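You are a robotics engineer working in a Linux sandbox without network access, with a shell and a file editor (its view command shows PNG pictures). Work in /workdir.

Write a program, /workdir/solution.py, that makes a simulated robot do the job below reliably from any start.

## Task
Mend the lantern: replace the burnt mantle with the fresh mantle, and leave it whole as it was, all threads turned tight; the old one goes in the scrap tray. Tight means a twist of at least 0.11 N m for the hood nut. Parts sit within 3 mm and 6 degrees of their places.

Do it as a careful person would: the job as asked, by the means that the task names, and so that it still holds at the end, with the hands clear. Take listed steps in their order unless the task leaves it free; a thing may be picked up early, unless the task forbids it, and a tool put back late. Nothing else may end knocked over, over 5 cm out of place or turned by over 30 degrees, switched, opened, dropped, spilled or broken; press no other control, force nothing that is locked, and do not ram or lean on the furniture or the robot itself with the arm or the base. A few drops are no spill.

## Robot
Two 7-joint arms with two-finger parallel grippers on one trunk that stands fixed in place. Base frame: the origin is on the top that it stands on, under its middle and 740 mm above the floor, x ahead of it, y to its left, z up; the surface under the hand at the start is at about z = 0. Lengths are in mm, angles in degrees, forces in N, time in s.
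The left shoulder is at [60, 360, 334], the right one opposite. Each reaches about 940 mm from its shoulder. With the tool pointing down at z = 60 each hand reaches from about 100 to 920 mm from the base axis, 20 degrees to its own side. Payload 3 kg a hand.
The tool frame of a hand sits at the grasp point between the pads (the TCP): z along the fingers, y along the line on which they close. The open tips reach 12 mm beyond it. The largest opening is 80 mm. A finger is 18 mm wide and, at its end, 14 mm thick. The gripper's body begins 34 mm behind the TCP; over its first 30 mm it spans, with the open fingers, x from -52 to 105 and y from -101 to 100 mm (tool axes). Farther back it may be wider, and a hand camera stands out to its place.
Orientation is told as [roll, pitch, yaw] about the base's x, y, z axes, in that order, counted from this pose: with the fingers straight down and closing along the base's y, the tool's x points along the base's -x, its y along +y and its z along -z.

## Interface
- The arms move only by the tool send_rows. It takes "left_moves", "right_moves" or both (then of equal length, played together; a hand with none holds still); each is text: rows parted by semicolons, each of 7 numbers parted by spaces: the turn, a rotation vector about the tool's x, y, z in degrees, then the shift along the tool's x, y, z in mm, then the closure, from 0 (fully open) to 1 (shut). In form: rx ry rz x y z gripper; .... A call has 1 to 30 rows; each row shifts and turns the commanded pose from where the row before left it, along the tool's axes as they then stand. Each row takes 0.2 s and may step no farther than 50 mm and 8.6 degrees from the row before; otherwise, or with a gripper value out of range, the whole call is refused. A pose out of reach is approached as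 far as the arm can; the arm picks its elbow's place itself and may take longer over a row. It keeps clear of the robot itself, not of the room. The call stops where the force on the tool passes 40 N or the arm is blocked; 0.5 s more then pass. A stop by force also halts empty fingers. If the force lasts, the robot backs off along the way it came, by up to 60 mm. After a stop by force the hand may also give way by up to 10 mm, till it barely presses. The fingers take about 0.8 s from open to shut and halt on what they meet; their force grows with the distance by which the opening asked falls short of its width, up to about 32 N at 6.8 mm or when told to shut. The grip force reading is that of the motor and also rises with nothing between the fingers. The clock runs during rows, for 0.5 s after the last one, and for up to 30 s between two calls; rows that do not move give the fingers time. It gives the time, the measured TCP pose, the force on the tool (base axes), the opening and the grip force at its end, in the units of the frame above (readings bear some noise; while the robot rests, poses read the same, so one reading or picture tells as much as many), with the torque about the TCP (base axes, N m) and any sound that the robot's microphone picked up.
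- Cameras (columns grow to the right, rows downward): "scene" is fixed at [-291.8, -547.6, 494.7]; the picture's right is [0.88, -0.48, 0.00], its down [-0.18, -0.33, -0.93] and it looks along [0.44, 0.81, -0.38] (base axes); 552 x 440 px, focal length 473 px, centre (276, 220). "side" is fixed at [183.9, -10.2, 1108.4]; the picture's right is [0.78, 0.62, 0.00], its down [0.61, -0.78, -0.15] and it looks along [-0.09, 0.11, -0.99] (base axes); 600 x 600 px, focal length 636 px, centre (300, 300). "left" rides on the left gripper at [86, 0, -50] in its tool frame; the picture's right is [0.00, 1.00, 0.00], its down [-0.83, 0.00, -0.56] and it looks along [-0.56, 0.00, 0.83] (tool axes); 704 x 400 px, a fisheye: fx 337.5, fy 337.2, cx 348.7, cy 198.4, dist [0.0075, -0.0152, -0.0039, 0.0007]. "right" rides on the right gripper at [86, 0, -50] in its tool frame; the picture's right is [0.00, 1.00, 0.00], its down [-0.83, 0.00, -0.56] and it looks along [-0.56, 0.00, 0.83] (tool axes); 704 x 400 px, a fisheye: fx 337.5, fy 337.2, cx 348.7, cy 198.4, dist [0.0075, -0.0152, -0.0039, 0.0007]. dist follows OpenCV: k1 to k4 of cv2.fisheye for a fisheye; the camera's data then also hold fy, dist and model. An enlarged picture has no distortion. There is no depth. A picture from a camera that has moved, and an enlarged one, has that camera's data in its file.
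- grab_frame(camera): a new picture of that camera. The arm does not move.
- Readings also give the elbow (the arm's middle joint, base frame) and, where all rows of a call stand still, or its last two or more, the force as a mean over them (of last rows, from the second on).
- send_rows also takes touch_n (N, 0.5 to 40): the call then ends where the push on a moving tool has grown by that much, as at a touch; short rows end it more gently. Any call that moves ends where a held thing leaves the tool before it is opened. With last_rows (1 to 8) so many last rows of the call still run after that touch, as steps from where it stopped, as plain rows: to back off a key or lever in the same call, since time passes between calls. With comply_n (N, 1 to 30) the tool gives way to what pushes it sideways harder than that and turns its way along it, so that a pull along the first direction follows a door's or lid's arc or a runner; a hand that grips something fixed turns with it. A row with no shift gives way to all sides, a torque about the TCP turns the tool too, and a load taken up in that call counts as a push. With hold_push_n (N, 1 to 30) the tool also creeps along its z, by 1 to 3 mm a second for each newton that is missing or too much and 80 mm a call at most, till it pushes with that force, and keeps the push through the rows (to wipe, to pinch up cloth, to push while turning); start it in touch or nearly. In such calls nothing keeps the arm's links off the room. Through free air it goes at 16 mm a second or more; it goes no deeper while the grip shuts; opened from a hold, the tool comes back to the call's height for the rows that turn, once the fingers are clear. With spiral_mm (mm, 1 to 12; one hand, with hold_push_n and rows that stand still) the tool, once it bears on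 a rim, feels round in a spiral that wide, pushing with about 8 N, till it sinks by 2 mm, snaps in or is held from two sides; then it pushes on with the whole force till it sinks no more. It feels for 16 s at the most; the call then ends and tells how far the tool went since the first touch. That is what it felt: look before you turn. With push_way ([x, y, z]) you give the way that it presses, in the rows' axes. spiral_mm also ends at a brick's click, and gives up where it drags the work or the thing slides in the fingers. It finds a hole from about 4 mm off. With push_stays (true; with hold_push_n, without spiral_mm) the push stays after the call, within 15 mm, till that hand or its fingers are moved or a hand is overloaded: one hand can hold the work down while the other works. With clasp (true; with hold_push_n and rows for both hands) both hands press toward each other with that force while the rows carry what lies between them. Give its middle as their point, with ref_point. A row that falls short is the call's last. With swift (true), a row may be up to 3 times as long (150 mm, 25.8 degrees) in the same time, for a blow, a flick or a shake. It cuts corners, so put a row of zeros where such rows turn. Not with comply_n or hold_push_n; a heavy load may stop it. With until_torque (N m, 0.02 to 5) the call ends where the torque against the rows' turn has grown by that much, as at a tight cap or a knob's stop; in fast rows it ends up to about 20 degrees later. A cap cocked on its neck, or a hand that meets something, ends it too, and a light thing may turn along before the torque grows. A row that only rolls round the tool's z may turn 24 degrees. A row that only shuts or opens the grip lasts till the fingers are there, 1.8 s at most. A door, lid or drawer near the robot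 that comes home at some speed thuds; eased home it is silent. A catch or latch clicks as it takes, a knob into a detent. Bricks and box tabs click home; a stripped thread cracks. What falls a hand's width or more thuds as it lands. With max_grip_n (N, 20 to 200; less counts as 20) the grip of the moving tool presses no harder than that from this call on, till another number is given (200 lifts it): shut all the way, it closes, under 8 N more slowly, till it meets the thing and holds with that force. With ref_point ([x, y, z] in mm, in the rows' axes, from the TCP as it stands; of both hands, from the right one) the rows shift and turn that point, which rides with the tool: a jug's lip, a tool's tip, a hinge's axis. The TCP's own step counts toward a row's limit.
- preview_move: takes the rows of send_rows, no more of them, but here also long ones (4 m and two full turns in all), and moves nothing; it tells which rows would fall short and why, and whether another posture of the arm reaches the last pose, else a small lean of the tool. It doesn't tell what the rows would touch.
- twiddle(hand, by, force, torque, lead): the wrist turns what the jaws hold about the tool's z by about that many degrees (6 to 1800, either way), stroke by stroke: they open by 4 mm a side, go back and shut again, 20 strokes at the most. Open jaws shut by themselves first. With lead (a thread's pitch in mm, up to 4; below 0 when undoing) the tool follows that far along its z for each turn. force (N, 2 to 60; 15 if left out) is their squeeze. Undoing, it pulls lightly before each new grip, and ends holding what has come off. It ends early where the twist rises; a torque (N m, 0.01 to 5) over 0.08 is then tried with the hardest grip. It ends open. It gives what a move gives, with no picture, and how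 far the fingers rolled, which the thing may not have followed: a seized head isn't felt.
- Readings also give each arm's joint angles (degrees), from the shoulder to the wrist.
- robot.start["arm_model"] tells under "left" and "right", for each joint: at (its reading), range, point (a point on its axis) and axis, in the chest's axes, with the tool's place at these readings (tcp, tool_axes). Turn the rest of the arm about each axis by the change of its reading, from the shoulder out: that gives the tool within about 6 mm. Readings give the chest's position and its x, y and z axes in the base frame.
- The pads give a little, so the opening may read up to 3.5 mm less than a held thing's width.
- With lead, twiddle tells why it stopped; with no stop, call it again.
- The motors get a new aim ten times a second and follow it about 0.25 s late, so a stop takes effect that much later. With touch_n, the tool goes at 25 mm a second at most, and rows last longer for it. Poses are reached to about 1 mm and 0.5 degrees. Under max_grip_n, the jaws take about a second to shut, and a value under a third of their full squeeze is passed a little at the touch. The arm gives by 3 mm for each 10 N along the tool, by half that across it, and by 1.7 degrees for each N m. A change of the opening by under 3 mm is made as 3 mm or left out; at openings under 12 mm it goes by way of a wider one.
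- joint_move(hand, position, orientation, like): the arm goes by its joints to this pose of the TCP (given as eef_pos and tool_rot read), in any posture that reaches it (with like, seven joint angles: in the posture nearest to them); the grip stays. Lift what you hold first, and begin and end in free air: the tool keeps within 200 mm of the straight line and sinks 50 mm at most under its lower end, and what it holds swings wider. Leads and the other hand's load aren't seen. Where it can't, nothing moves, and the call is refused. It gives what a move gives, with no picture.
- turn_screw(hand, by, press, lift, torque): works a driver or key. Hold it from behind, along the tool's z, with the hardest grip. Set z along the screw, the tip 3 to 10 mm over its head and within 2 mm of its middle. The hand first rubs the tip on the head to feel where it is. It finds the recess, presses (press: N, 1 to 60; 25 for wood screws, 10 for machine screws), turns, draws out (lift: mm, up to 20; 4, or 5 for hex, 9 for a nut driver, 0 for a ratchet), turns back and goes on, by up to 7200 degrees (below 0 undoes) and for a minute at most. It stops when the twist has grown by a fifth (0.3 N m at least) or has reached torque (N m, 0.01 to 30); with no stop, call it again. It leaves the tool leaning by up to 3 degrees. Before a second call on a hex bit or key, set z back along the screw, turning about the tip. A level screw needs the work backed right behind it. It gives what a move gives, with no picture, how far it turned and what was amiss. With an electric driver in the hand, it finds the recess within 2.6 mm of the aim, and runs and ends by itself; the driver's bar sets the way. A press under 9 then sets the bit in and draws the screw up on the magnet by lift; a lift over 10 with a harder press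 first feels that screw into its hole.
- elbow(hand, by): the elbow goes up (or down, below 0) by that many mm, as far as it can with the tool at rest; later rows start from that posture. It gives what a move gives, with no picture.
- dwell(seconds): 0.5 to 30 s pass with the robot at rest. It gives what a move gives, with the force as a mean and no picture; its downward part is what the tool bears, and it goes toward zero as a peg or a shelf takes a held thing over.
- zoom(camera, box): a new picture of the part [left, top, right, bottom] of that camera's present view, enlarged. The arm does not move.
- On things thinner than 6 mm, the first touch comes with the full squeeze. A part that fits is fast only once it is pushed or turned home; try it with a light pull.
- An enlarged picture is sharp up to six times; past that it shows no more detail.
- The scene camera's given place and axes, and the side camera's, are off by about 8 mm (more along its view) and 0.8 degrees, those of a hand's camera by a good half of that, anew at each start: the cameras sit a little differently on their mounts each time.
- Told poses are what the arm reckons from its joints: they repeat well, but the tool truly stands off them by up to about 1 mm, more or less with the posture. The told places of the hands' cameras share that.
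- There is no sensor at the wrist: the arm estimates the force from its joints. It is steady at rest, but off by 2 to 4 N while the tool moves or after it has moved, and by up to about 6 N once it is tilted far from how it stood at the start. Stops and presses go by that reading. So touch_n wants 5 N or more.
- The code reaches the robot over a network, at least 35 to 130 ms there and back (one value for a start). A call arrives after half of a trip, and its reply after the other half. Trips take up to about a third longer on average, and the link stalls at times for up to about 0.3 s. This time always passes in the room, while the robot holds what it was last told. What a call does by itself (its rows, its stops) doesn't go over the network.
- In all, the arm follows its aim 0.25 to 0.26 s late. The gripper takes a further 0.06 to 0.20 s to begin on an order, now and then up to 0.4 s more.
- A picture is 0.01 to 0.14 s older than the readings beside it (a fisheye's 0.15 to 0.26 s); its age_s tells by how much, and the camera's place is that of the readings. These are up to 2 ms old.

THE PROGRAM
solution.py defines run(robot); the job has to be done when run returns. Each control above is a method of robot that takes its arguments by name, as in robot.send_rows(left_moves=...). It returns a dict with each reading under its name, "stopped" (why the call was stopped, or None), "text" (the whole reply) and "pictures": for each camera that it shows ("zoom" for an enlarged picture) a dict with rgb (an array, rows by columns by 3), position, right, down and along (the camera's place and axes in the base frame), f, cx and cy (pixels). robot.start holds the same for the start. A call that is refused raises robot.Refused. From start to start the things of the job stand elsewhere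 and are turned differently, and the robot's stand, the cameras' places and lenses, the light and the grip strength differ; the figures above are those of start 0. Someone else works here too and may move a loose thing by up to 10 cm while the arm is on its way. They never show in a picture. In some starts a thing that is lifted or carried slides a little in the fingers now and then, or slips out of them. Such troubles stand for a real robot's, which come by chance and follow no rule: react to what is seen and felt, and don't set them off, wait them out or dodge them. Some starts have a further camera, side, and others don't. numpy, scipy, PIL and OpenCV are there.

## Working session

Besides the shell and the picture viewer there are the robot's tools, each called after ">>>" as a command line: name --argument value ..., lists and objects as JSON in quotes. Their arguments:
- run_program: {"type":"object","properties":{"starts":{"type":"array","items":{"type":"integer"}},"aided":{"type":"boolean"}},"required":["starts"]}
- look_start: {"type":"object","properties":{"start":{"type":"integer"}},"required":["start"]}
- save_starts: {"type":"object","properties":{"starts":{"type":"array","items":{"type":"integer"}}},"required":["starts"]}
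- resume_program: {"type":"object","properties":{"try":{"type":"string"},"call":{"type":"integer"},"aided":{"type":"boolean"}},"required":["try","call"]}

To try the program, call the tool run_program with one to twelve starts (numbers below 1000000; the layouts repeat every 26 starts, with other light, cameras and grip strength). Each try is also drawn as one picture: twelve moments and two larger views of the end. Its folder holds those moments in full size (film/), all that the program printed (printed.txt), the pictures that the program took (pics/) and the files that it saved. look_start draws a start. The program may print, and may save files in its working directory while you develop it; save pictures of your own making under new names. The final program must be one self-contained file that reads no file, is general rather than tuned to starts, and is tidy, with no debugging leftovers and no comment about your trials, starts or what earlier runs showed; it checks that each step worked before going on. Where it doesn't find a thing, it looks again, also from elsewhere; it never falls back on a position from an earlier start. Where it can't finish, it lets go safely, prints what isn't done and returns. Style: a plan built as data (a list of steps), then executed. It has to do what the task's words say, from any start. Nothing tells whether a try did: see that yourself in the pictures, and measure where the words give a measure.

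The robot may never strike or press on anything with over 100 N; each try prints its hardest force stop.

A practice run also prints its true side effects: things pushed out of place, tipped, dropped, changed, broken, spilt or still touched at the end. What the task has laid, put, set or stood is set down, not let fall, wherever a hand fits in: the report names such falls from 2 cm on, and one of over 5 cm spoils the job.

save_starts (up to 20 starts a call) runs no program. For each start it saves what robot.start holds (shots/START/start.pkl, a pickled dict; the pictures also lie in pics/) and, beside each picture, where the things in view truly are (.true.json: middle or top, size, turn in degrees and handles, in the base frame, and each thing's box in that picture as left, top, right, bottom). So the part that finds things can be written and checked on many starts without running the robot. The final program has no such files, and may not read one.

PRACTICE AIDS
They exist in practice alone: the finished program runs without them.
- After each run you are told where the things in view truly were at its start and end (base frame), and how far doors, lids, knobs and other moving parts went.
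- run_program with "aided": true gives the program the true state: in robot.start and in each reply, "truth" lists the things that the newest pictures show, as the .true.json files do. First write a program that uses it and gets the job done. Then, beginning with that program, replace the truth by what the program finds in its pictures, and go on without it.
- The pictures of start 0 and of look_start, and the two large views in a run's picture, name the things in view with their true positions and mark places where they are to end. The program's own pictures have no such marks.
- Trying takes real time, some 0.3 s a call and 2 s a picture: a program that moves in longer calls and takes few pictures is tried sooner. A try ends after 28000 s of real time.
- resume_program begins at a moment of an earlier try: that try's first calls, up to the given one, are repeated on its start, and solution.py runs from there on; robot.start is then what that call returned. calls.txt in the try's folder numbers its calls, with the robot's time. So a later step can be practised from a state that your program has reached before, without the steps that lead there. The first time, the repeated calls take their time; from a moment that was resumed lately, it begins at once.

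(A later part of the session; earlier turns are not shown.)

```bash
cd /workdir && cat src/f_route.py src/g_hand.py
```

```text
# ---------------------------------------------------------------------------- choosing the moves

STROKES = (120, 64)           # the nut is turned in long strokes, or in short ones where room is tight
LIFTS = (30, 70, 150, 245)    # heights at which a part may be carried over the table
LOOK_BACK = 65.0              # the hand stands back by this much to look before it acts
# How the open fingers stand round a part: spare opening, side, cost. From one side, a finger draws it in as it shuts.
CENTRED = ((16, 0, 0), (7, 0, 0.25))
ONE_SIDED = ((99, -1, 0.8), (99, 1, 0.8))
# Room wanted for: the hand's body, the jaws, the joints (degrees), the arm to itself, its links, the load.
ROOM_AT_WORK = np.array([6, 1.3, 5, 10, 12, 12])
ROOM_IN_TRAVEL = np.array([25, 25, 3, 15, 30, 0])
SELF_GUARD = (25, 35)         # the robot keeps the hand's body and the jaws this much farther from its own arms


def on_lantern(pose):
    return pose.place[..., 2] > 100


def rolled(tool, angle):
    return Pose(tool.place, tool.frame @ turn(angle * UP))


@dataclass
class Route:
    """A way to carry a part, or many of them in arrays. `hold` is the tool's pose in the part's axes."""
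    posture: np.ndarray
    source: Pose
    hold: Pose
    width: np.ndarray
    gape: np.ndarray          # the opening with which the hand comes to the part
    opening: np.ndarray       # and that with which it lets go
    goal: Pose
    lift: np.ndarray
    cost: np.ndarray

    def __getitem__(self, index):
        return Route(*(field[index] for field in vars(self).values()))

    def over(self, pose):
        rise = np.where(on_lantern(pose), ABOVE_ROD - pose.place[..., 2], self.lift)
        return (pose @ self.hold).shifted(np.multiply.outer(rise, UP))

    def transit(self):
        """The tool's halts from the lift to where it looks at the goal. It leaves and nears the lantern on the level."""
        first, last = self.over(self.source), self.over(self.goal)
        away = first.shifted(LOOK_BACK * unit((last.place - first.place) * [1, 1, 0]))
        short = last.shifted(-LOOK_BACK * compass(facing(last.frame)))
        return [first] + [away] * bool(on_lantern(self.source).any()) + [short if on_lantern(self.goal).any() else last]

    def stops(self):
        return self.transit() + [self.over(self.goal), self.goal @ self.hold]

    def back_from(self, pose):
        return pose @ self.hold @ upright(-LOOK_BACK * UP)

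    def passing(self, rooms):
        """Those that leave room enough, the tighter ones at a higher cost."""
        strain = ROOM_AT_WORK[:rooms.shape[1]] / np.maximum(rooms, 0.1)
        return replace(self, cost=self.cost + (strain ** 2).sum(1))[strain.max(1) < 1]

    def cheapest_first(self):
        return self[np.argsort(self.cost)]


class Planner:
    """Tries moves of one arm against the world, with the other arm as it stands in `other_posture`."""

    def __init__(self, world, arm, other, other_posture, part=None):
        self.arm, self.part, self.random = arm, part, world.random
        balls = zip(other.balls(other_posture[None])[0], other.ball_size)
        hand = other.tool(other_posture[None])[0] @ upright((28, 0, -140))
        other_arm = [Solid(hand, 0, 152, (82, 101))] + [Solid(upright(at), skin=size + 5) for at, size in balls]
        self.solids = world.solids([LANTERN, *world.stack] if part is LANTERN else [part]) + other_arm + [world.uncharted]
        self.guarded = [self.solids + [replace(solid, skin=solid.skin + margin) for solid in world.columns + other_arm]
                        for margin in SELF_GUARD]

    def pick(self, routes, count):
        """So many of the routes, by lot, the cheap ones being the likelier."""
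        return routes[np.argsort(routes.cost - 0.25 * self.random.gumbel(size=len(routes.cost)))[:count]]

    def hand_rooms(self, tools, openings):
        keys = np.c_[tools.place, 20 * tools.frame.reshape(-1, 9), openings].round()
        _, first, back = np.unique(keys, axis=0, return_index=True, return_inverse=True)
        rooms = [np.c_[least_gap(self.guarded[0], tools[some].carry(HAND_POINTS)),
                       least_gap(self.guarded[1], tools[some].carry(jaw_points(openings[some])))]
                 for some in np.array_split(first, len(first) // 500 + 1)]
        return np.concatenate(rooms)[back.ravel()]

    def rooms(self, postures, openings, loads=None):
        """The room that each posture leaves, as in ROOM_AT_WORK. `loads` are the carried part's poses."""
        arm, outer = self.arm, self.arm.far_out
        return np.c_[self.hand_rooms(arm.tool(postures), openings), arm.slack(postures), arm.own_gap(postures),
                     least_gap(self.solids, arm.balls(postures)[:, outer], arm.ball_size[outer]),
                     np.full(len(postures), ROOMY) if loads is None else least_gap(self.solids, loads.carry(self.part.rims))]

    def sift(self, routes, legs, loaded=()):
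        """The routes that get through these tool poses in turn; the part counts on the `loaded` legs."""
        postures, least = routes.posture.copy(), np.full((len(routes.cost), 6), ROOMY)
        for leg, (start, end) in enumerate(zip([self.arm.tool(postures)] + legs, legs)):
            for tools in steps_between(start, end, 25 if leg in loaded else 40, 20):
                live = np.flatnonzero((least > ROOM_AT_WORK).all(1))
                postures[live], there = self.arm.follow(postures[live], tools[live], 4)
                loads = tools[live] @ routes.hold[live].undone() if leg in loaded else None
                least[live] = np.minimum(least[live], self.rooms(postures[live], routes.opening[live], loads) * there[:, None])
        return routes.passing(least)

    def keeps_clear(self, posture, stops):
        """Whether the links keep clear on straight lines from this very posture through the tool poses."""
        postures = [posture[None]]
        for start, end in zip([self.arm.tool(posture[None])] + stops, stops):
            for tool in steps_between(start, in_a_row([end]), 25, 15):
                postures.append(self.arm.follow(postures[-1], tool, 4)[0])
        return self.rooms(np.concatenate(postures), np.zeros(len(postures)))[:, 4].min() > 0

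    def postured(self, routes):
        """Routes with the postures in which the arm gets to where they begin."""
        routes = self.pick(routes.passing(self.hand_rooms(routes.source @ routes.hold, routes.opening)), 100)
        postures, index = self.arm.reach(routes.source @ routes.hold, self.random)
        failed = np.reshape(self.arm.shunned, (-1, 7))
        failures = (np.abs(postures[:, None] - failed).max(2) < 15).sum(1)
        same_way_in = (norm(self.arm.balls(postures)[:, None, -3:] - self.arm.balls(failed)[:, -3:]).max(2) < 60).sum(1)
        costs = routes.cost[index] + norm(postures[:, [2, 4]] / 270) ** 2 + failures + 0.5 * same_way_in
        routes = replace(routes[index], posture=postures, cost=costs)[failures < 3]
        return self.pick(routes.passing(self.rooms(routes.posture, routes.opening)), 120)

    def stands(self, tools, costs=0.0):
        """Ways to stand at any of these tool poses with the hand open."""
        nothing = np.zeros(len(tools.place))
        routes = Route(nothing, tools, in_a_row([AS_IT_IS] * len(nothing)), nothing, nothing + 80, nothing + 80, tools, nothing,
                       nothing + costs)
        return self.postured(routes).cheapest_first()

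    def grasps(self, sources, grips, styles=CENTRED):
        """Ways to take the part at any of these poses, as routes that lead nowhere yet."""
        which, heading, tilt, height, width, roll, x, z, cost, spare, side, dearer = np.array([
            (which, heading, tilt, grip.height, grip.width, grip.roll, *grip.at, grip.cost, *style) for grip in grips
            for which, heading, tilt, style in product(range(len(sources.place)), grip.headings, grip.tilts, styles)]).T
        openings, frames = np.minimum(width + spare, 80), tool_frame(heading, tilt) @ turn(np.outer(roll, UP))
        aside = (side * (openings - width - 12) / 2)[:, None] * frames[..., 1]
        sources = sources[which.astype(int)] @ Pose(aside, np.eye(3))
        holds = Pose(np.outer(height, UP) - apply(frames, np.c_[x, 0 * x, z]), frames)
        too_low = 2.5 - (sources @ holds).carry(FINGER_POINTS)[..., 2].min(1)
        holds = holds.shifted(-np.clip(too_low, 0, 3)[:, None] * holds.axis)
        tools, routes = sources @ holds, Route(cost, sources, holds, width, openings, openings, sources, 0 * cost, cost + dearer)
        routes = self.postured(routes[(np.abs(tools.frame[:, 2, 1]) < 0.1) & (tools.axis[:, 2] < -0.3)])
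        for share in (0, 0.5):
            shutting = routes.width + share * (routes.gape - routes.width)
            routes = routes[self.hand_rooms(routes.source @ routes.hold, shutting)[:, 1] > ROOM_AT_WORK[1]]
        routes = self.sift(routes, [routes.back_from(routes.source)])
        return replace(routes, opening=np.minimum(routes.gape, routes.width + CENTRED[0][0]))

    def twists(self, grasps, stroke):
        """The grasps that leave room for a stroke either way."""
        legs = [rolled(grasps.source @ grasps.hold, share * stroke) for share in (-0.5, 0.5)]
        return self.sift(grasps, legs).cheapest_first()

    def carries(self, grasps, goals, goal_costs):
        """Routes from these grasps to any of the goals."""
        grasp, lift = grid(range(len(grasps.cost)), LIFTS).T
        routes = replace(grasps[grasp.astype(int)], lift=lift)
        routes.cost += np.abs(lift - 70) / 400
        routes = self.pick(self.sift(routes, [routes.over(routes.source)]), 120)
        route, goal = grid(range(len(routes.cost)), range(len(goal_costs))).astype(int).T
        routes = replace(routes[route], goal=goals[goal])
        start, end = routes.source @ routes.hold, routes.goal @ routes.hold
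        swing = angle_between(start, end)
        routes.cost += goal_costs[goal] + 0.6 * (swing / 120) ** 2 + norm(end.place - start.place) / 600
        routes = self.pick(routes[(end.axis[:, 2] < 0) & (swing < 175)], 12000)
        routes = self.pick(routes.passing(self.hand_rooms(routes.goal @ routes.hold, routes.opening)), 2500)
        start, end = routes.transit()[-2:]
        rooms = np.min([self.hand_rooms(start.towards(end, share), routes.opening) for share in (0.15, 0.4, 0.7)], 0)
        routes = self.pick(routes[(rooms > ROOM_AT_WORK[:2]).all(1)], 700)
        postures, there = self.arm.trace(routes.posture, [routes.goal @ routes.hold], 150)
        return self.sound(self.pick(routes.passing(self.rooms(postures, routes.opening) * there[:, None]), 200))

    def sound(self, routes):
        """The routes that can be run from end to end."""
        legs = routes.stops()
        return self.sift(routes, legs + [routes.back_from(routes.goal)], range(1, len(legs) - 1)).cheapest_first()

    def turned_about(self, routes):
        """The same routes the other way, from the postures in which they end."""
        postures, _ = self.arm.trace(routes.posture, routes.stops(), 40)
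        return self.sound(replace(routes, posture=postures, source=routes.goal, goal=routes.source))

    def waypoints(self, start, end):
        """The two postures, and others that may be of use on the way from one to the other."""
        trail = np.array(self.arm.trail + [start])
        halfway = self.arm.tool(trail[:-1]).towards(self.arm.tool(trail[1:]), 0.5)
        stops = [start, end, self.arm.rest, *trail[:-1], *self.arm.follow((trail[:-1] + trail[1:]) / 2, halfway)[0]]
        for one, other in ((start, end), (end, start)):
            stops += [np.r_[one[:joints], other[joints:]] for joints in (1, 3)]
            stops += [np.r_[one[0], rest] + angle * OUTWARD for angle in (-15, 15, 35) for rest in (one[1:], self.arm.tall[1:])]
            tool = self.arm.tool(one[None])
            for up, back in ((70, 0), (200, 0), (0, 90), (130, 130)):
                stops.append(self.arm.follow(one[None], tool.shifted(up * UP - back * tool.axis), 10)[0][0])
            stops += list(one + self.random.normal(0, 20, (10, 7)))
        stops = np.array(stops)
        return np.r_[stops[:2], stops[2:][(self.rooms(stops[2:], np.full(len(stops) - 2, 70)) > ROOM_AT_WORK).all(1)]]

    def way(self, start, end):
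        """Postures that lead from one to another in straight joint moves; none if there is no way."""
        stops = self.waypoints(start, end)
        cramped = np.maximum(0.4 * ROOM_IN_TRAVEL - self.rooms(stops[:2], np.full(2, 70)), 0)
        counts = (np.abs(stops[:, None] - stops).max(2) / 5).astype(int) + 3
        costs, checked = 3 + 0.1 * counts, np.zeros(counts.shape, bool)
        while True:
            total, before = dijkstra(costs, indices=1, return_predecessors=True)
            chain = [0]
            while chain[-1] != 1:
                chain.append(before[chain[-1]])
            if total[0] > 2000 or checked[chain[:-1], chain[1:]].all():
                return list(stops[chain[1:]]) if total[0] <= 2000 else []
            i, j = next(leg for leg in zip(chain, chain[1:]) if not checked[leg])
            postures = np.linspace(stops[i], stops[j], counts[i, j] + 2)[1:-1]
            near_ends = np.clip(2 - np.abs(postures[:, None] - stops[:2])[..., :6].max(2) / 8, 0, 1)
            rooms = self.rooms(postures, np.full(len(postures), 70)) + (near_ends[..., None] * cramped).max(1)
            costs[[i, j], [j, i]] += np.maximum((ROOM_IN_TRAVEL / np.maximum(rooms, 0.1)) ** 4 - 0.3, 0).sum()
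            checked[[i, j], [j, i]] = True


# ---------------------------------------------------------------------------- driving a hand

class Hand:
    """One arm with its gripper and camera. `readings` is shared by both hands."""

    def __init__(self, robot, readings, name):
        self.robot, self.readings, self.name = robot, readings, name
        self.arm = Arm(robot.start, name)
        self.lens = robot.start["pictures"][name]
        self.told_camera = self.tool.undone() @ told_pose(self.lens)
        self.camera_error, self.calibrated = AS_IT_IS, False
        self.closure, self.holding = 0.0, False

    def read(self, what):
        return np.array(self.readings[f"{self.name}_{what}"], float)

    @property
    def tool(self):
        return Pose(self.read("eef_pos"), Rotation.from_euler("xyz", self.read("tool_rot"), degrees=True).as_matrix()
                    @ FINGERS_DOWN)

    @property
    def posture(self):
        return self.read("joint angles")

    def call(self, control, **arguments):
        try:
            reply = getattr(self.robot, control)(**arguments)
        except self.robot.Refused as refusal:
            raise Setback(f"{control} was refused: {refusal}") from None
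        self.readings.update(reply)
        if np.abs(self.posture - self.arm.trail[-1])[:6].max() > 5:
            self.arm.trail = self.arm.trail[-11:] + [self.posture]
        return reply

    def rows(self, targets, stride, swing):
        rows, at = [], self.tool
        for target in targets:
            for step in steps_between(at, target, stride, swing):
                change, at = at.undone() @ step, step
                rows.append([*turn_vector(change.frame), *change.place, self.closure])
        return rows

    def moves(self, rows):
        return {f"{self.name}_moves": ";".join(" ".join(f"{value:.3f}" for value in row) for row in rows)}

    def send(self, rows, **options):
        """Runs the rows; tells whether they ended at a touch that was asked for."""
        for first in range(0, len(rows), 30):
            reply = self.call("send_rows", **self.moves(rows[first:first + 30]), **options)
            why = reply["stopped"] or ("out of reach" if "out of reach" in reply["text"] else "")
            self.holding &= "left the tool" not in why and bool(self.read("grip_width") > 5)
            if "as was asked" in why or ("spiral_mm" in options and self.holding):
                return True
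            if why:
                raise Setback(f"the {self.name} arm stopped: {why}")
        return False

    def move(self, *targets, stride=30, **options):
        """Goes in straight lines through the tool poses, halting at each. If it is stopped, it goes back to the last halt."""
        for target in targets:
            start, holding = self.tool, self.holding
            try:
                if self.send(self.rows([target], stride, 7), **options):
                    return True
            except Setback:
                if self.holding == holding:
                    self.send(self.rows([start], 10, 4))
                raise
        return False

    def grope(self, shift):
        """Goes slowly through room that has not been seen; tells whether nothing was in the way."""
        with suppress(Setback):
            return not self.send(self.rows([self.tool.shifted(shift)], 2.5, 7), touch_n=7)

    def roll(self, angle, **options):
        count = int(np.ceil(abs(angle) / 24))
        self.send([[0, 0, angle / count, 0, 0, 0, self.closure]] * count, **options)

    def sink(self, height, feel_round=False):
        """Lowers the tool till its load bears; tells whether that was at this height."""
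        stalls = 0
        while stalls < 2 + feel_round:
            before = self.tool
            if stalls < 2:
                self.move(before.shifted((height - 4 - before.place[2]) * UP), stride=2.5, touch_n=6)
            else:
                self.send([[0] * 6 + [1]] * 2, hold_push_n=5, spiral_mm=3, push_way=(-UP @ before.frame).tolist())
            if self.tool.place[2] < height + 1.2:
                break
            stalls = stalls + 1 if before.place[2] - self.tool.place[2] < 2 else 1
        return self.tool.place[2] < height + 2.5

    def can_move(self, *targets):
        reply = self.call("preview_move", **self.moves(self.rows(targets, 400, 90)))
        return "every row is in reach" in reply["text"]

    def open(self, width):
        self.closure, self.holding = 1 - min(width, 80) / 80, False
        self.send([[0] * 6 + [self.closure]])

    def shut(self, force=20):
        self.closure, self.holding = 1, True
        self.send([[0] * 6 + [1]], max_grip_n=force)

    def swing(self, posture):
        """Goes to a posture by the joints, in pieces short enough to keep to the straight way."""
        count = int(np.abs(posture - self.posture)[:6].max() / 55) + 1
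        for piece in np.linspace(self.posture, posture, count + 1)[1:]:
            tool = self.arm.tool(piece[None])[0]
            angles = Rotation.from_matrix(tool.frame @ FINGERS_DOWN).as_euler("xyz", degrees=True)
            reply = self.call("joint_move", hand=self.name, position=tool.place.tolist(), orientation=angles.tolist(),
                              like=piece.tolist())
            asked, reached = self.arm.balls(np.array([piece, self.posture]))[:, self.arm.far_out]
            if reply["stopped"] or norm(reached - asked).max() > 40:
                raise Setback(f"the {self.name} arm did not get to its posture: {reply['stopped']}")

    def view(self, picture):
        return View(picture, told_pose(picture) @ self.camera_error)

    def look(self):
        return self.view(self.call("grab_frame", camera=self.name)["pictures"][self.name])

    def zoom(self, points, margin):
        """An enlarged picture that takes in the points and so many mm around them."""
        whole = View(self.lens, self.tool @ self.told_camera @ self.camera_error)
        pixels = whole.project(points)
        middle = np.clip((pixels.min(0) + pixels.max(0)) / 2, 20, whole.size - 20)
        half = max(np.ptp(pixels, axis=0).max() / 2 + margin * whole.pixels_per_mm(points.mean(0)), 30)
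        box = np.clip([middle - half, middle + half], 0, whole.size).astype(int).ravel()
        return self.view(self.call("zoom", camera=self.name, box=box.tolist())["pictures"]["zoom"])


class Crew:
    """The two hands: one works while the other rests out of the way."""

    def __init__(self, robot):
        readings = dict(robot.start)
        self.hands = [Hand(robot, readings, name) for name in ("left", "right")]
        self.world = World([hand.arm for hand in self.hands])
        self.engaged = None       # the hand and the route that were last taken up

    def other(self, hand):
        return self.hands[hand is self.hands[0]]

    def planner(self, hand, part=None):
        return Planner(self.world, hand.arm, self.other(hand).arm, self.other(hand).arm.rest, part)

    def offers(self, routes_by, part=None, hands=None):
        """The best routes that `routes_by(planner)` gives for the hands, as (hand, route)."""
        hands = hands or [hand for hand in self.hands if hand.calibrated or part is None]
        offers = [(hand, route) for hand in hands for route in routes_by(self.planner(hand, part))[:6]]

        def cost(offer):
            hand, route = offer
            change = np.abs(route.posture - hand.posture).max()
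            return route.cost + change / 400 + 0.5 * (np.abs(hand.posture - hand.arm.rest).max() < 30)

        return sorted(offers, key=cost)

    def travel(self, hand, posture):
        other = self.other(hand)
        planner = Planner(self.world, hand.arm, other.arm, other.posture)
        stops = planner.way(hand.posture, posture)
        for stop in stops:
            hand.swing(stop)
        return bool(stops)

    def retire(self, hand):
        if np.abs(hand.posture - hand.arm.rest).max() > 6 and not self.travel(hand, hand.arm.rest):
            raise Setback(f"the {hand.name} arm finds no way to its rest")

    def choose_rests(self):
        """Lets each arm rest facing away from the middle, if the hedge leaves room for that."""
        for hand in self.hands * 2:
            rests = hand.arm.tall + np.outer([180, 165, 150, 0, -15], OUTWARD)
            rooms = self.planner(hand).rooms(rests, np.full(len(rests), 80))
            hand.arm.rest = rests[np.argmax(rooms[:, [0, 4]].min(1))]

    def withdraw(self):
        for hand in sorted(self.hands, key=lambda hand: hand.tool.place[2]):
            self.retire(hand)

    def approach(self, offers, moves=lambda route: []):
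        """Brings the empty hand of the first offer that works to the first of `moves(route)`, ready for the others."""
        for hand, route in offers:
            self.retire(self.other(hand))
            start, *others = moves(route) or [route.source]
            posture, _ = hand.arm.trace(route.posture[None], [in_a_row([start])], 20)
            self.engaged = hand, route
            if self.travel(hand, posture[0]):
                if others:
                    hand.open(route.gape)
                if not others or self.planner(hand).keeps_clear(hand.posture, others) and hand.can_move(*others):
                    return hand, route
                self.shun()
        raise NoWay("neither arm finds a clear way")

    def shun(self):
        """Makes routes like the last one less welcome."""
        if self.engaged:
            hand, route = self.engaged
            hand.arm.shunned.append(route.posture)
        self.engaged = None

    def stand_at(self, tools, hands=None):
        """Brings a hand to one of these tool poses."""
        offers = self.offers(lambda planner: planner.stands(tools), hands=hands)
        return self.approach(offers)[0]
```

```bash
cd /workdir && cat src/h_find.py
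```

```text
# ---------------------------------------------------------------------------- finding things

LOOKOUTS = [(230, 0, 440), (330, 220, 440), (330, -220, 440)]
MORE_LOOKOUTS = grid((150, 380), (0, 220, -220), [300]).tolist() + [(350, 450, 300), (350, -450, 300)]
WORTH_A_LOOK, STILL_THERE, FOUND, SURE = 0.45, 0.55, 0.75, 0.92    # shares of a thing's usual score
STANDING = np.array([2, 2, 0.6, 0, 0, 0])      # how far off things may well be: along and about x, y, z
RESTING = np.array([2, 2, 0.6, 0, 0, 6])
SEATED = np.array([0.7, 0.7, 0.7, 0.7, 0.7, 0])
THREADED = np.array([0.5, 0.5, 2, 0, 0, 0])
ASKEW = np.array([1.5, 1.5, 3, 4, 4, 0])
PROPPED = np.array([2, 2, 8, 10, 10, 0])       # so much more, for a part that rests on something else
HELD = np.array([2.5, 0.4, 2.5, 0.5, 4, 0])    # in the tool's axes


def looking_at(point, headings, tilts, distances, asides=(0,)):
    """Tool poses that stand back from a point along the fingers, and to one side."""
    headings, tilts, distances, asides = grid(headings, tilts, distances, asides).T
    frames = tool_frame(headings, tilts)
    return Pose(point - distances[:, None] * frames[..., 2] + asides[:, None] * frames[..., 1], frames)


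def best_first(fits):
    return sorted(fits, key=lambda fit: -fit[1])


class Finder:
    """Keeps the world's poses up to date by looking."""

    def __init__(self, crew):
        self.crew, self.world = crew, crew.world

    def sight(self, hand, thing, pose, freedom=None, reach=16):
        """The pose of a thing that is near this one, from an enlarged picture, with the score of the fit."""
        shape, (reach, step) = self.world.shape_of(thing), (4, 1) if on_lantern(pose) else (reach, 2)
        if thing not in SMALL_THINGS:
            pose = replace(pose, place=pose.place * [1, 1, 0])
        if freedom is None:
            level = abs(pose.axis[2]) > 0.99 and not isinstance(shape, Panel)
            freedom = ASKEW if on_lantern(pose) else STANDING if level else RESTING
        view = hand.zoom(pose.carry(shape.outline(pose.local(hand.tool.place))[0]), reach + 5)
        loose = thing in SMALL_THINGS and not on_lantern(pose)
        guesses = [pose, pose @ thing.reversed] if loose and thing.tipping and abs(pose.axis[2]) > 0.85 else [pose]

        def fit(guess, odds, *arguments, **options):
            found, score = refine(view, shape, guess, *arguments, **options)
            return found, odds * thing.merit(found, score)

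        fits = [fit(slide(view, shape, guess, reach, step)[0], odds, freedom)
                for guess, odds in zip(guesses, (1, 0.85 if pose.axis[2] > 0 else 1))]
        if loose and best_first(fits)[0][1] < 1:
            askew = [fit(guess, 0.85, freedom + PROPPED, blurs=(3, 1.5, 0.7, 0.25)) for guess, score in fits if score < FOUND]
            fits += [(found, score) for found, score in askew if self.world.is_propped(thing, found)]
        return best_first(fits)[0]

    def confirm(self, hand, thing):
        """Looks at a thing where it was last seen, and notes its pose."""
        world = self.world
        thing = LANTERN if thing in world.stack else thing
        pose, score = self.sight(hand, thing, world.poses[thing])
        if score < STILL_THERE:
            world.lost.add(thing)
            world.refuted.append((thing, world.poses[thing].place))
            raise Setback(f"the {thing.name} is not where it was expected")
        world.poses[thing] = upright(pose.place * [1, 1, 0]) if thing is LANTERN else pose

    def glance_round(self, hand, place):
        """Betters the poses of the block and the tray, if they are close to a place and in sight."""
        poses = self.world.poses
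        for thing in (BLOCK, TRAY):
            if thing in poses and norm(poses[thing].place - place) < thing.shape.radius + 60:
                pose, score = self.sight(hand, thing, poses[thing], reach=6)
                if score > FOUND:
                    poses[thing] = pose

    def confirm_seated(self, hand, part):
        """Looks whether a part that was let go on the lantern has stayed in its place."""
        world = self.world
        (_, square), (pose, askew) = (self.sight(hand, part, world.seat(part), freedom) for freedom in (SEATED, ASKEW))
        if max(square, askew) < 0.5 or askew > 1.07 * square and lean_of(pose) > 3.5:
            world.lost.add(part)
            raise Setback(f"the {part.name} is not seen in its place")
        world.stack[part] = part.seat + part.thread
        del world.poses[part]

    def hold_on(self, hand, part, hold):
        """The tool's pose in the axes of the part that it holds, as it is seen now."""
        expected = hand.tool @ hold.undone()
        view = hand.zoom(expected.carry(part.rims), 10)
        for looseness in (1, 3):
            pose, score = refine(view, part.shape, expected, HELD * looseness, hand.tool.frame,
                                 (looseness, 0.8, 0.4, 0.25))
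            if part.merit(pose, score) > STILL_THERE:
                return pose.undone() @ hand.tool
        raise Setback(f"the {part.name} is not seen in the fingers")

    def nut_rise(self, hand):
        """How far the nut stands above its seat."""
        stack = self.world.stack
        last = stack.pop(NUT)
        try:
            self.confirm(hand, LANTERN)
        finally:
            stack[NUT] = last
        seat = self.world.poses[LANTERN].shifted(NUT.seat * UP)
        view, poses = hand.zoom(seat.carry(NUT.rims), 15), seat.shifted(np.outer(np.arange(-1.5, 9, 0.25), UP))
        scores = view.agreement(NUT.shape.outline(seat.local(view.camera.place)), poses, 0.7)
        pose, score = refine(view, NUT.shape, Pose(poses.place[np.argmax(scores)], seat.frame), THREADED)
        if NUT.merit(pose, score) < STILL_THERE:
            raise Setback("the nut is not seen on the rod")
        return pose.place[2] - NUT.seat

    def mantle_leans(self):
        """Looks through the globe whether the fresh mantle fits much better with its foot off its seat than upright."""
        seat, pivot = self.world.pose_of(FRESH), upright(34 * UP)
        hand = self.crew.stand_at(looking_at(seat.place + 120 * UP, range(0, 360, 20), (-8, -15), [0]) @ upright((115, 0, 0)))
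        view = hand.zoom(seat.carry(FRESH.rims), 20)
        leans = Pose(np.zeros(3), turn([0, 23, 0])) @ pivot.undone()
        square, *askew = (refine(view, FRESH.shape, pose, 2 * SEATED)[1] for pose in [seat, *seat @ pivot @ turned_round(leans, 30)])
        return max(askew) > 1.3 * square

    def likely_places(self, wide, thing):
        """Places on the table that are in sight and show the thing's colour."""
        bare = wide.shows_bare(MAP_CELLS)
        likely = (distances(bare) < 90) & (norm(MAP_CELLS - wide.camera.place * [1, 1, 0]) < 1.1 * wide.camera.place[2])
        if thing is LEAFLET:
            likely[::2], likely[:, ::2] = False, False
        places = self.world.supported(MAP_CELLS[likely]) if thing in SMALL_THINGS else MAP_CELLS[likely & ~bare]
        if thing.colour:
            probes = wide.project(places + min(0.6 * thing.shape.height, 22) * UP)
            places = places[sample(cv2.blur(wide.coloured(thing.colour), (11, 11)), probes) > 0.25]
        return places[self.world.in_sight(places, wide.camera.place, thing)]

    def credit(self, thing, pose, wide=None):
        """How far a sighting is to be believed, going by earlier close looks there and by its colour."""
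        credit = 0.8 ** sum(other is thing and norm(place - pose.place) < 15 for other, place in self.world.refuted)
        if wide and thing in SMALL_THINGS:
            body = pose.carry(0.7 * thing.rims + 0.15 * thing.shape.height * UP)
            credit *= min(1, 0.3 + sample(wide.coloured(thing.colour), wide.project(body)).mean())
        return credit

    def proposals(self, hand, wide, thing):
        """The few poses of a thing that fit best, of all that can be seen from here."""
        shape, places, found = self.world.shape_of(thing), self.likely_places(wide, thing), []
        tiles, blur = places[:, :2] // 170, 5 if thing is LEAFLET else 2.5
        for tile in np.unique(tiles, axis=0):
            here, tries = places[(tiles == tile).all(1)], []
            view = hand.zoom(here, 45) if thing in SMALL_THINGS else wide
            for attitude in thing.attitudes:
                outline = shape.outline(attitude.shifted(here.mean(0)).local(view.camera.place))
                scores = view.agreement([half[::len(half) // 100 + 1] for half in outline], attitude.shifted(here), blur)
                tries.append((attitude.shifted(here[np.argmax(scores)]), scores.max()))
            found += [refine(view, shape, pose, RESTING * blur / 2, blurs=(2, 0.7))
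                      for pose, _ in tries[:1] + best_first(tries[1:])[:2]]
        found = [(pose, thing.merit(pose, score) * self.credit(thing, pose, wide)) for pose, score in found]
        return [pose for pose, score in best_first(found)[:3] if score > WORTH_A_LOOK]

    def search(self, hand, wide, thing):
        """Sightings of a thing from where the hand is, beginning where it was last seen."""
        last = self.world.poses.get(thing)
        if last is not None and not on_lantern(last) and wide.shows(wide.project(last.place)):
            yield self.sight(hand, thing, last, reach=10)
        for guess in self.proposals(hand, wide, thing):
            yield self.sight(hand, thing, guess, reach=10)

    def lookouts(self, places):
        """Brings a hand to each of the places that it can get to; gives the hand and its picture."""
        for place in places:
            with suppress(NoWay):
                hand = self.crew.stand_at(looking_at(np.array(place), (165, 180, 195), (22, 30), [0]))
                yield hand, hand.look()

    def survey(self, sights, things, thorough=True):
        """Looks for things through (hand, wide picture) pairs; gives the pictures."""
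        views, best = [], dict.fromkeys(things, FOUND)
        for hand, wide in sights:
            views.append(wide)
            for thing in things:
                for pose, score in self.search(hand, wide, thing) if best[thing] < SURE else ():
                    score *= self.credit(thing, pose, wide)
                    if score > best[thing]:
                        self.world.poses[thing], best[thing] = pose, score
                        self.world.lost.discard(thing)
                    if score > SURE:
                        break
            if not thorough and min(best.values()) > SURE:
                break
        return views

    def overlook(self):
        """Charts the table, the hedge and the big things from high above."""
        def sights():
            for hand, roll in product(self.crew.hands, (65, -65, 0)):
                hand.swing(np.r_[hand.arm.tall[:6], roll])
                yield hand, hand.look()

        self.crew.withdraw()
        views = self.survey(sights(), (LANTERN, LEAFLET, TRAY, BLOCK))
        self.world.place_hedge(views)
        self.world.chart(np.any([view.shows_bare(MAP_CELLS) for view in views], 0))
        self.crew.choose_rests()

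    def look_round(self):
        """Looks at the table and the things beside the lantern from closer by."""
        views = self.survey(self.lookouts(LOOKOUTS), (TRAY, BLOCK, FRESH))
        under_lantern = norm(MAP_CELLS - self.world.poses[LANTERN].place) < 125
        self.world.chart(np.any([self.world.bare, under_lantern] + [view.shows_bare(MAP_CELLS) for view in views], 0))

    def look_on_lantern(self, part):
        """Looks whether a lost part has come to rest on the lantern, at any height."""
        world = self.world
        hand = self.crew.stand_at(looking_at(world.poses[LANTERN].place + 235 * UP, range(0, 360, 20), [15], [70]))
        self.confirm(hand, LANTERN)
        poses = world.seat(part).shifted(np.outer(np.arange(0, ABOVE_ROD - 14 - part.seat - part.thread), UP))
        view = hand.zoom(poses.carry(part.rims).reshape(-1, 3), 5)
        scores = view.agreement(part.shape.outline(world.seat(part).local(view.camera.place)), poses, 1)
        pose, score = self.sight(hand, part, Pose(poses.place[np.argmax(scores)], poses.frame))
        if score * self.credit(part, pose) > STILL_THERE:
            world.poses[part] = pose
            world.lost.discard(part)

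    def look_near(self, place, height):
        """Brings a hand to where its camera looks down on a place; gives the hand and its picture."""
        with suppress(NoWay):
            hand = self.crew.stand_at(looking_at(place * [1, 1, 0] + height * UP, range(0, 360, 20), (20, 34), [0]))
            yield hand, hand.look()

    def need(self, thing):
        """Makes sure that a thing's pose is known: looks where it last was, then all over the table."""
        world = self.world

        def missing():
            return thing not in world.stack and (thing in world.lost or thing not in world.poses)

        last = world.poses.get(thing)
        if missing() and last is not None:
            if thing in SMALL_THINGS and norm((last.place - world.poses[LANTERN].place)[:2]) < 45:
                self.look_on_lantern(thing)
            if missing():
                self.survey(self.look_near(last.place, 440 if thing is LANTERN else 270), [thing])
        for places in (LOOKOUTS, MORE_LOOKOUTS):
            if missing():
                self.survey(self.lookouts(places), [thing], thorough=False)
        if missing():
            raise Setback(f"the {thing.name} was not found")

    def calibrate(self, hand):
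        """Finds how the hand's camera sits, from how the lantern seems to shift between viewpoints."""
        shape, sightings = self.world.shape_of(LANTERN), []
        top = self.world.poses[LANTERN].shifted(205 * UP)
        outward = heading_of(hand.arm.base - top.place)
        for turned, tilt, distance, aside in ((0, 35, 130, 0), (-60, 35, 75, 35), (-60, 0, 75, 0), (60, 0, 75, 0),
                                              (60, 35, 75, -35), (0, 15, 75, 0)):
            off, farther = grid(range(-120, 121, 15), (0, 50)).T
            tools = looking_at(top.place, outward + turned + off[::2], [tilt], [distance, distance + 50], [aside])
            offers = self.crew.offers(lambda planner: planner.stands(tools, (off / 50) ** 2 + farther / 80), hands=[hand])
            with suppress(NoWay):
                self.crew.approach(offers)
                pose, score = self.sight(hand, LANTERN, self.world.poses[LANTERN], STANDING + [0, 0, 3, 0, 0, 0])
                told = hand.tool @ hand.told_camera
                if score > STILL_THERE:
                    sightings.append((told, (told @ hand.camera_error).undone() @ pose.shifted(205 * UP)))
        if len(sightings) < 3:
            print(f"  the {hand.name} hand gets no good view of the lantern and is not used on it")
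            return
        told, seen = (in_a_row(poses) for poses in zip(*sightings))

        def misses(x):
            cameras = told @ Pose(x[:3], turn(x[3:6]))
            places = (cameras @ seen).place
            rays, miss = unit(places - cameras.place), places - [x[6], x[7], 205]
            miss = miss - 0.6 * rays * (miss * rays).sum(1, keepdims=True)
            return np.r_[miss.ravel() / 0.5, x[:3] / [4, 4, 8], x[3:6] / 0.35]

        fit = optimize.least_squares(misses, np.r_[np.zeros(6), top.place[:2]], loss="soft_l1")
        if np.abs(fit.fun).max() > 6:
            raise Setback("the sightings of the lantern do not agree")
        hand.camera_error, hand.calibrated = Pose(fit.x[:3], turn(fit.x[3:6])), True
        self.world.poses[LANTERN] = upright([*fit.x[6:], 0])
```

```bash
cd /workdir && sed -n 1,260p src/i_job.py
```

```text
# ---------------------------------------------------------------------------- the job

DODGES = [(1, 0), (-1, 0), (0, 1), (1, 0.4), (-1, -0.4), (0, -1), (1, -0.4), (-1, 0.4)]    # sideways and up
PUSH = 11                     # N down on the nut while it is turned; this keeps the lantern from turning along
TIGHT = 0.11                  # N m


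def all_round(pose):
    """A pose turned about its axis in steps, with no cost for any of them."""
    return pose @ turned_round(AS_IT_IS, 10), np.zeros(36)


class Job:
    """The steps of the plan. Each goes by what is known of the world, so that it can be tried again."""

    def __init__(self, robot):
        self.crew = Crew(robot)
        self.world, self.finder = self.crew.world, Finder(self.crew)
        self.load = None          # the hand, the part and the route, while a part is carried
        self.stands = []          # where the lantern has stood, and the room that it had there
        self.unwound = 0.0        # turns of the nut from its seat; each is a millimetre

    # ------------------------------------------------------------------------ where parts may go

    def spots(self, part, lean=0, height=0):
        """Poses on the table, or so far above it, for a part that leans by so much; with their costs."""
        world = self.world
        places, spare = world.free_spots(part)
        goals = spread(places + height * UP, turned_round(part.leaning(lean), 30))
        costs = (norm(goals.place - world.poses[LANTERN].place) + norm(goals.place - MIDDLE)) / 500
        costs += np.repeat(np.maximum(55 - spare, 0) / 30, 12)
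        for thing in {TRAY, FRESH}.intersection(world.poses) - {part}:
            costs += 2 * np.exp(-(norm(goals.place - world.poses[thing].place) / 130) ** 2)
        return goals, costs

    def seats(self, part):
        """Poses on the lantern; a part that came from it goes back the same way round, if it can."""
        goals, _ = all_round(self.world.seat(part))
        return goals, (angle_between(AS_IT_IS, goals) > 1) * float(part in PARTS)

    def tray_places(self, part):
        """Poses in the tray, or just above its floor, for a part as it stands or lies; with their costs."""
        tray, attitude = self.world.poses[TRAY], part.leaning(part.rest_like(self.world.pose_of(part)))
        places = np.r_[grid((-22, 0, 22), (-12, 0, 12), (0, 8)), grid((-30, 0, 30), (-20, 0, 20), [14])]
        goals = spread(tray.carry(places + TRAY_FLOOR * UP), turned_round(attitude, 10))
        return goals, np.repeat(norm(places) / 100 + places[:, 2] / 10, 36)

    # ------------------------------------------------------------------------ how they may get there

    def offers(self, part, goals, costs):
        source = self.world.pose_of(part)
        sources = in_a_row([source, source @ part.reversed][:1 + (part.two_ended and part.rest_like(source) > 0)])
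        by_the_rod = on_lantern(source) or on_lantern(goals).any()
        ways = (part.grips, CENTRED) if by_the_rod else (part.grips + part.table_grips, CENTRED + ONE_SIDED)
        return self.crew.offers(lambda planner: planner.carries(planner.grasps(sources, *ways), goals, costs), part)

    def backwards(self, part, sources, costs, goals, grips):
        """Routes from any of the sources to a few of the goals, sought from the goals' end."""
        goals = goals[self.world.random.permutation(len(goals.place))[:72]]
        grips = [replace(grip, headings=(0, 180)) for grip in grips]
        return self.crew.offers(lambda planner: planner.turned_about(
            planner.carries(planner.grasps(goals, grips), sources, costs)), part)

    def stagings(self, part, goals, grips):
        """Routes to a spot from which one of the goals can be reached."""
        spots = self.spots(part, part.rest_like(self.world.pose_of(part)))
        for _ in range(4):
            for _, route in self.backwards(part, *spots, goals, grips)[:1]:
                if offers := self.offers(part, *all_round(route.source)):
                    return offers
        return []

    def scrappings(self, part):
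        """Routes into the tray, or at least nearer to it."""
        source, grips = self.world.pose_of(part), part.grips if part in self.world.stack else part.table_grips
        goals, costs = self.tray_places(part)
        offers = self.offers(part, goals, costs)
        for _ in range(4):
            offers = offers or self.backwards(part, *all_round(source), goals, grips)
        return offers or self.stagings(part, goals, part.table_grips)

    def fittings(self, part):
        """Routes onto the lantern, or at least nearer to it."""
        goals, costs = self.seats(part)
        return (self.offers(part, goals, costs) or self.offers(part, goals, costs) or self.rightings(part)
                or self.stagings(part, goals, part.grips))

    def relays(self, part):
        """Routes that take a part to another spot as it is."""
        return self.offers(part, *self.spots(part, part.rest_like(self.world.pose_of(part))))

    def rightings(self, part):
        """Routes that stand a fallen part upright, or tip it so far that it settles nearer to that."""
        pose = self.world.pose_of(part)
        for lean, tipped, height, *grips in part.tipping:
            if lean == part.rest_like(pose):
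                sources, goals = all_round(pose)[0], self.spots(part, tipped, height)
                return self.crew.offers(lambda planner: planner.carries(planner.grasps(sources, grips), *goals), part)
        return self.offers(part, *self.spots(part)) if part.rest_like(pose) else []

    def twists(self, stroke=STROKES[0]):
        nut = in_a_row([self.world.seat(NUT)])
        with self.world.supposing(stack={part: part.seat for part in PARTS}):
            return self.crew.offers(lambda planner: planner.twists(planner.grasps(nut, NUT.grips[:1]), stroke), NUT)

    def lantern_moves(self, place):
        def routes_by(planner):
            routes = planner.grasps(in_a_row([self.world.poses[LANTERN]]), LANTERN.grips + LANTERN.table_grips)
            routes = replace(routes, goal=routes.source.shifted(place - self.world.poses[LANTERN].place))
            return planner.sift(routes, [routes.goal @ routes.hold, routes.back_from(routes.goal)]).cheapest_first()

        return self.crew.offers(routes_by, LANTERN)

    def detours(self, part, routes, further=True):
        """Routes that bring a part nearer to having some of the `routes()`, at once or by a further detour."""
        if rightings := self.rightings(part):
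            return rightings
        for rank, (hand, route) in enumerate(self.relays(part)[:3]):
            with self.world.supposing({part: route.goal}):
                if routes() or further and rank == 0 and self.detours(part, routes, False):
                    return [(hand, route)]
        return []

    # ------------------------------------------------------------------------ carrying

    def take(self, part, offers, moves):
        """Looks at a part from close by and puts the fingers round it. Gives nothing if the route does not suit what is seen."""
        believed = self.world.pose_of(part)
        hand, route = self.crew.approach(offers, lambda r: [r.back_from(r.source), r.source @ r.hold, *moves(r)])
        self.finder.confirm(hand, part)
        seen = self.world.pose_of(part)
        self.finder.glance_round(hand, seen.place)
        route.source = seen @ believed.undone() @ route.source
        room = self.crew.planner(hand, part).hand_rooms(in_a_row([route.source @ route.hold]), np.array([route.gape])).min()
        if norm(seen.place - believed.place) > 5 or angle_between(seen, believed) > 6 or room < 0:
            return None, None
        hand.move(route.back_from(route.source))
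        if hand.move(route.source @ route.hold, stride=5, touch_n=8):
            raise Setback(f"the fingers met something on their way to the {part.name}")
        return hand, route

    def carry(self, part, offers):
        """Takes a part along one of the routes."""
        hand, route = self.take(part, offers, lambda r: r.stops() + [r.back_from(r.goal)])
        if hand is None:
            return
        hand.shut()
        self.load = hand, part, route
        self.world.stack.pop(part, None)
        self.world.poses.pop(part, None)
        if abs(hand.read("grip_width") - route.width) > 6:
            hand.open(route.gape)
            self.world.refuted.append((part, route.source.place))
            raise Setback(f"the fingers did not close on the {part.name}")
        self.deliver(hand, part, route)

    def deliver(self, hand, part, route):
        world, onto_lantern = self.world, on_lantern(route.goal)
        lifted, *halts = route.transit()
        hand.move(lifted, stride=12)
        hand.move(*halts, stride=25)
        target = LANTERN if onto_lantern else TRAY if world.inside(TRAY, route.goal.place) else None
        if target:
            believed = world.poses[target]
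            self.finder.confirm(hand, target)
            route.goal = world.poses[target] @ believed.undone() @ route.goal
            hand.move(route.over(route.goal), stride=20)
        self.lower(hand, part, route)
        hand.open(route.opening)
        self.load = None
        world.poses[part] = route.goal if target is not TRAY else replace(route.goal, place=world.supported(route.goal.place))
        hand.move(route.back_from(route.goal), stride=12)
        if onto_lantern:
            self.finder.confirm_seated(hand, part)
        elif abs(lean_of(route.goal) - part.rest_like(route.goal)) > 3:
            world.lost.add(part)
        else:
            self.finder.confirm(hand, part)

    def lower(self, hand, part, route):
        """Lowers the held part till it rests at the goal."""
        for _ in range(3):
            route.hold = self.finder.hold_on(hand, part, route.hold)
            down = route.goal @ route.hold
            height = hand.tool.place[2] - down.place[2]
            hand.move(down.shifted(height * UP))
            if height > 45 and not on_lantern(route.goal):
                hand.move(down.shifted(45 * UP))
            if hand.sink(down.place[2], feel_round=on_lantern(route.goal)):
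                return
            hand.move(hand.tool.shifted(8 * UP))
        raise Setback(f"the {part.name} does not go down to its place")

    def set_aside(self, hand, part, route):
        """Lowers a part that is still held, by touch alone, onto a free spot or the table end of its route."""
        self.world.bare &= norm(MAP_CELLS - route.goal.place) > 60
        held = replace(route, posture=hand.posture, source=hand.tool @ route.hold.undone(),
                       goal=route.goal if on_lantern(route.source) else route.source)
        for lean in (part.rest_like(held.source), *part.leans):
            ways = self.crew.planner(hand, part).carries(held[None], *self.spots(part, lean))
            if len(ways.cost):
                held = ways[0]
                break
        hand.move(*held.transit(), stride=15)
        hand.sink((held.goal @ held.hold).place[2])

    def bring(self, part, routes, arrived, directly=True):
        """Moves a part till it has `arrived()`: by one of the `routes()`, if need be by detours or after making room."""
        def moves():
            return directly and (routes() or routes()) or self.detours(part, routes)

        for _ in range(8):
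            self.finder.need(part)
            if arrived():
                return
            try:
                self.carry(part, moves() or moves())
            except NoWay:
                if not self.clear_round(part, moves):
                    self.make_room(moves)
        raise Setback(f"the {part.name} does not get to its place")

    def clear_round(self, part, moves):
        """Takes a loose part away from beside another, if that stands in the way of its `moves()`; tells whether it did."""
        world, place = self.world, self.world.pose_of(part).place
        near = [other for other in SMALL_THINGS if other is not part and other in world.poses
                and norm(world.poses[other].place - place) < 150 and not world.inside(TRAY, world.poses[other].place)]
        with world.supposing(dict.fromkeys(near, AS_IT_IS)):
            helps = near and moves()
        for other in sorted(near, key=lambda other: norm(world.poses[other].place - place)) if helps else ():
            goals, costs = self.spots(other, other.rest_like(world.poses[other]))
            if offers := self.offers(other, goals, costs + 5 * (norm(goals.place - place) < 170)):
                self.carry(other, offers)
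                return True
        return False

    def make_room(self, moves):
        """Shifts the lantern to a place at which there are easy `moves()` and the nut can be turned."""
        world, here, choices = self.world, self.world.poses[LANTERN].place, []
        places = here + np.concatenate([length * compass(np.arange(0, 360, 20)) for length in (40, 80, 125)])
        for place in filter(lambda place: world.lantern_can_go(here, place), places[np.argsort(norm(places - MIDDLE))]):
            with world.supposing({LANTERN: upright(place)}):
                offers = self.twists() and moves()
            if offers and self.lantern_moves(place):
                choices.append((offers[0][1].cost + norm(place - here) / 200, place))
                if choices[-1][0] < 2.5 + 0.7 * len(choices):
                    break
        if not choices:
            raise Setback("there is no room to work in")
        self.note_stand()
        self.shift_lantern(min(choices, key=lambda choice: choice[0])[1])

    def shift_lantern(self, place):
        """Takes the lantern by its top and moves it just above the table."""
        world = self.world
        hand, route = self.take(LANTERN, self.lantern_moves(place), lambda r: [r.goal @ r.hold])
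        if hand is None:
            raise Setback("the lantern is not quite where it was expected")
```

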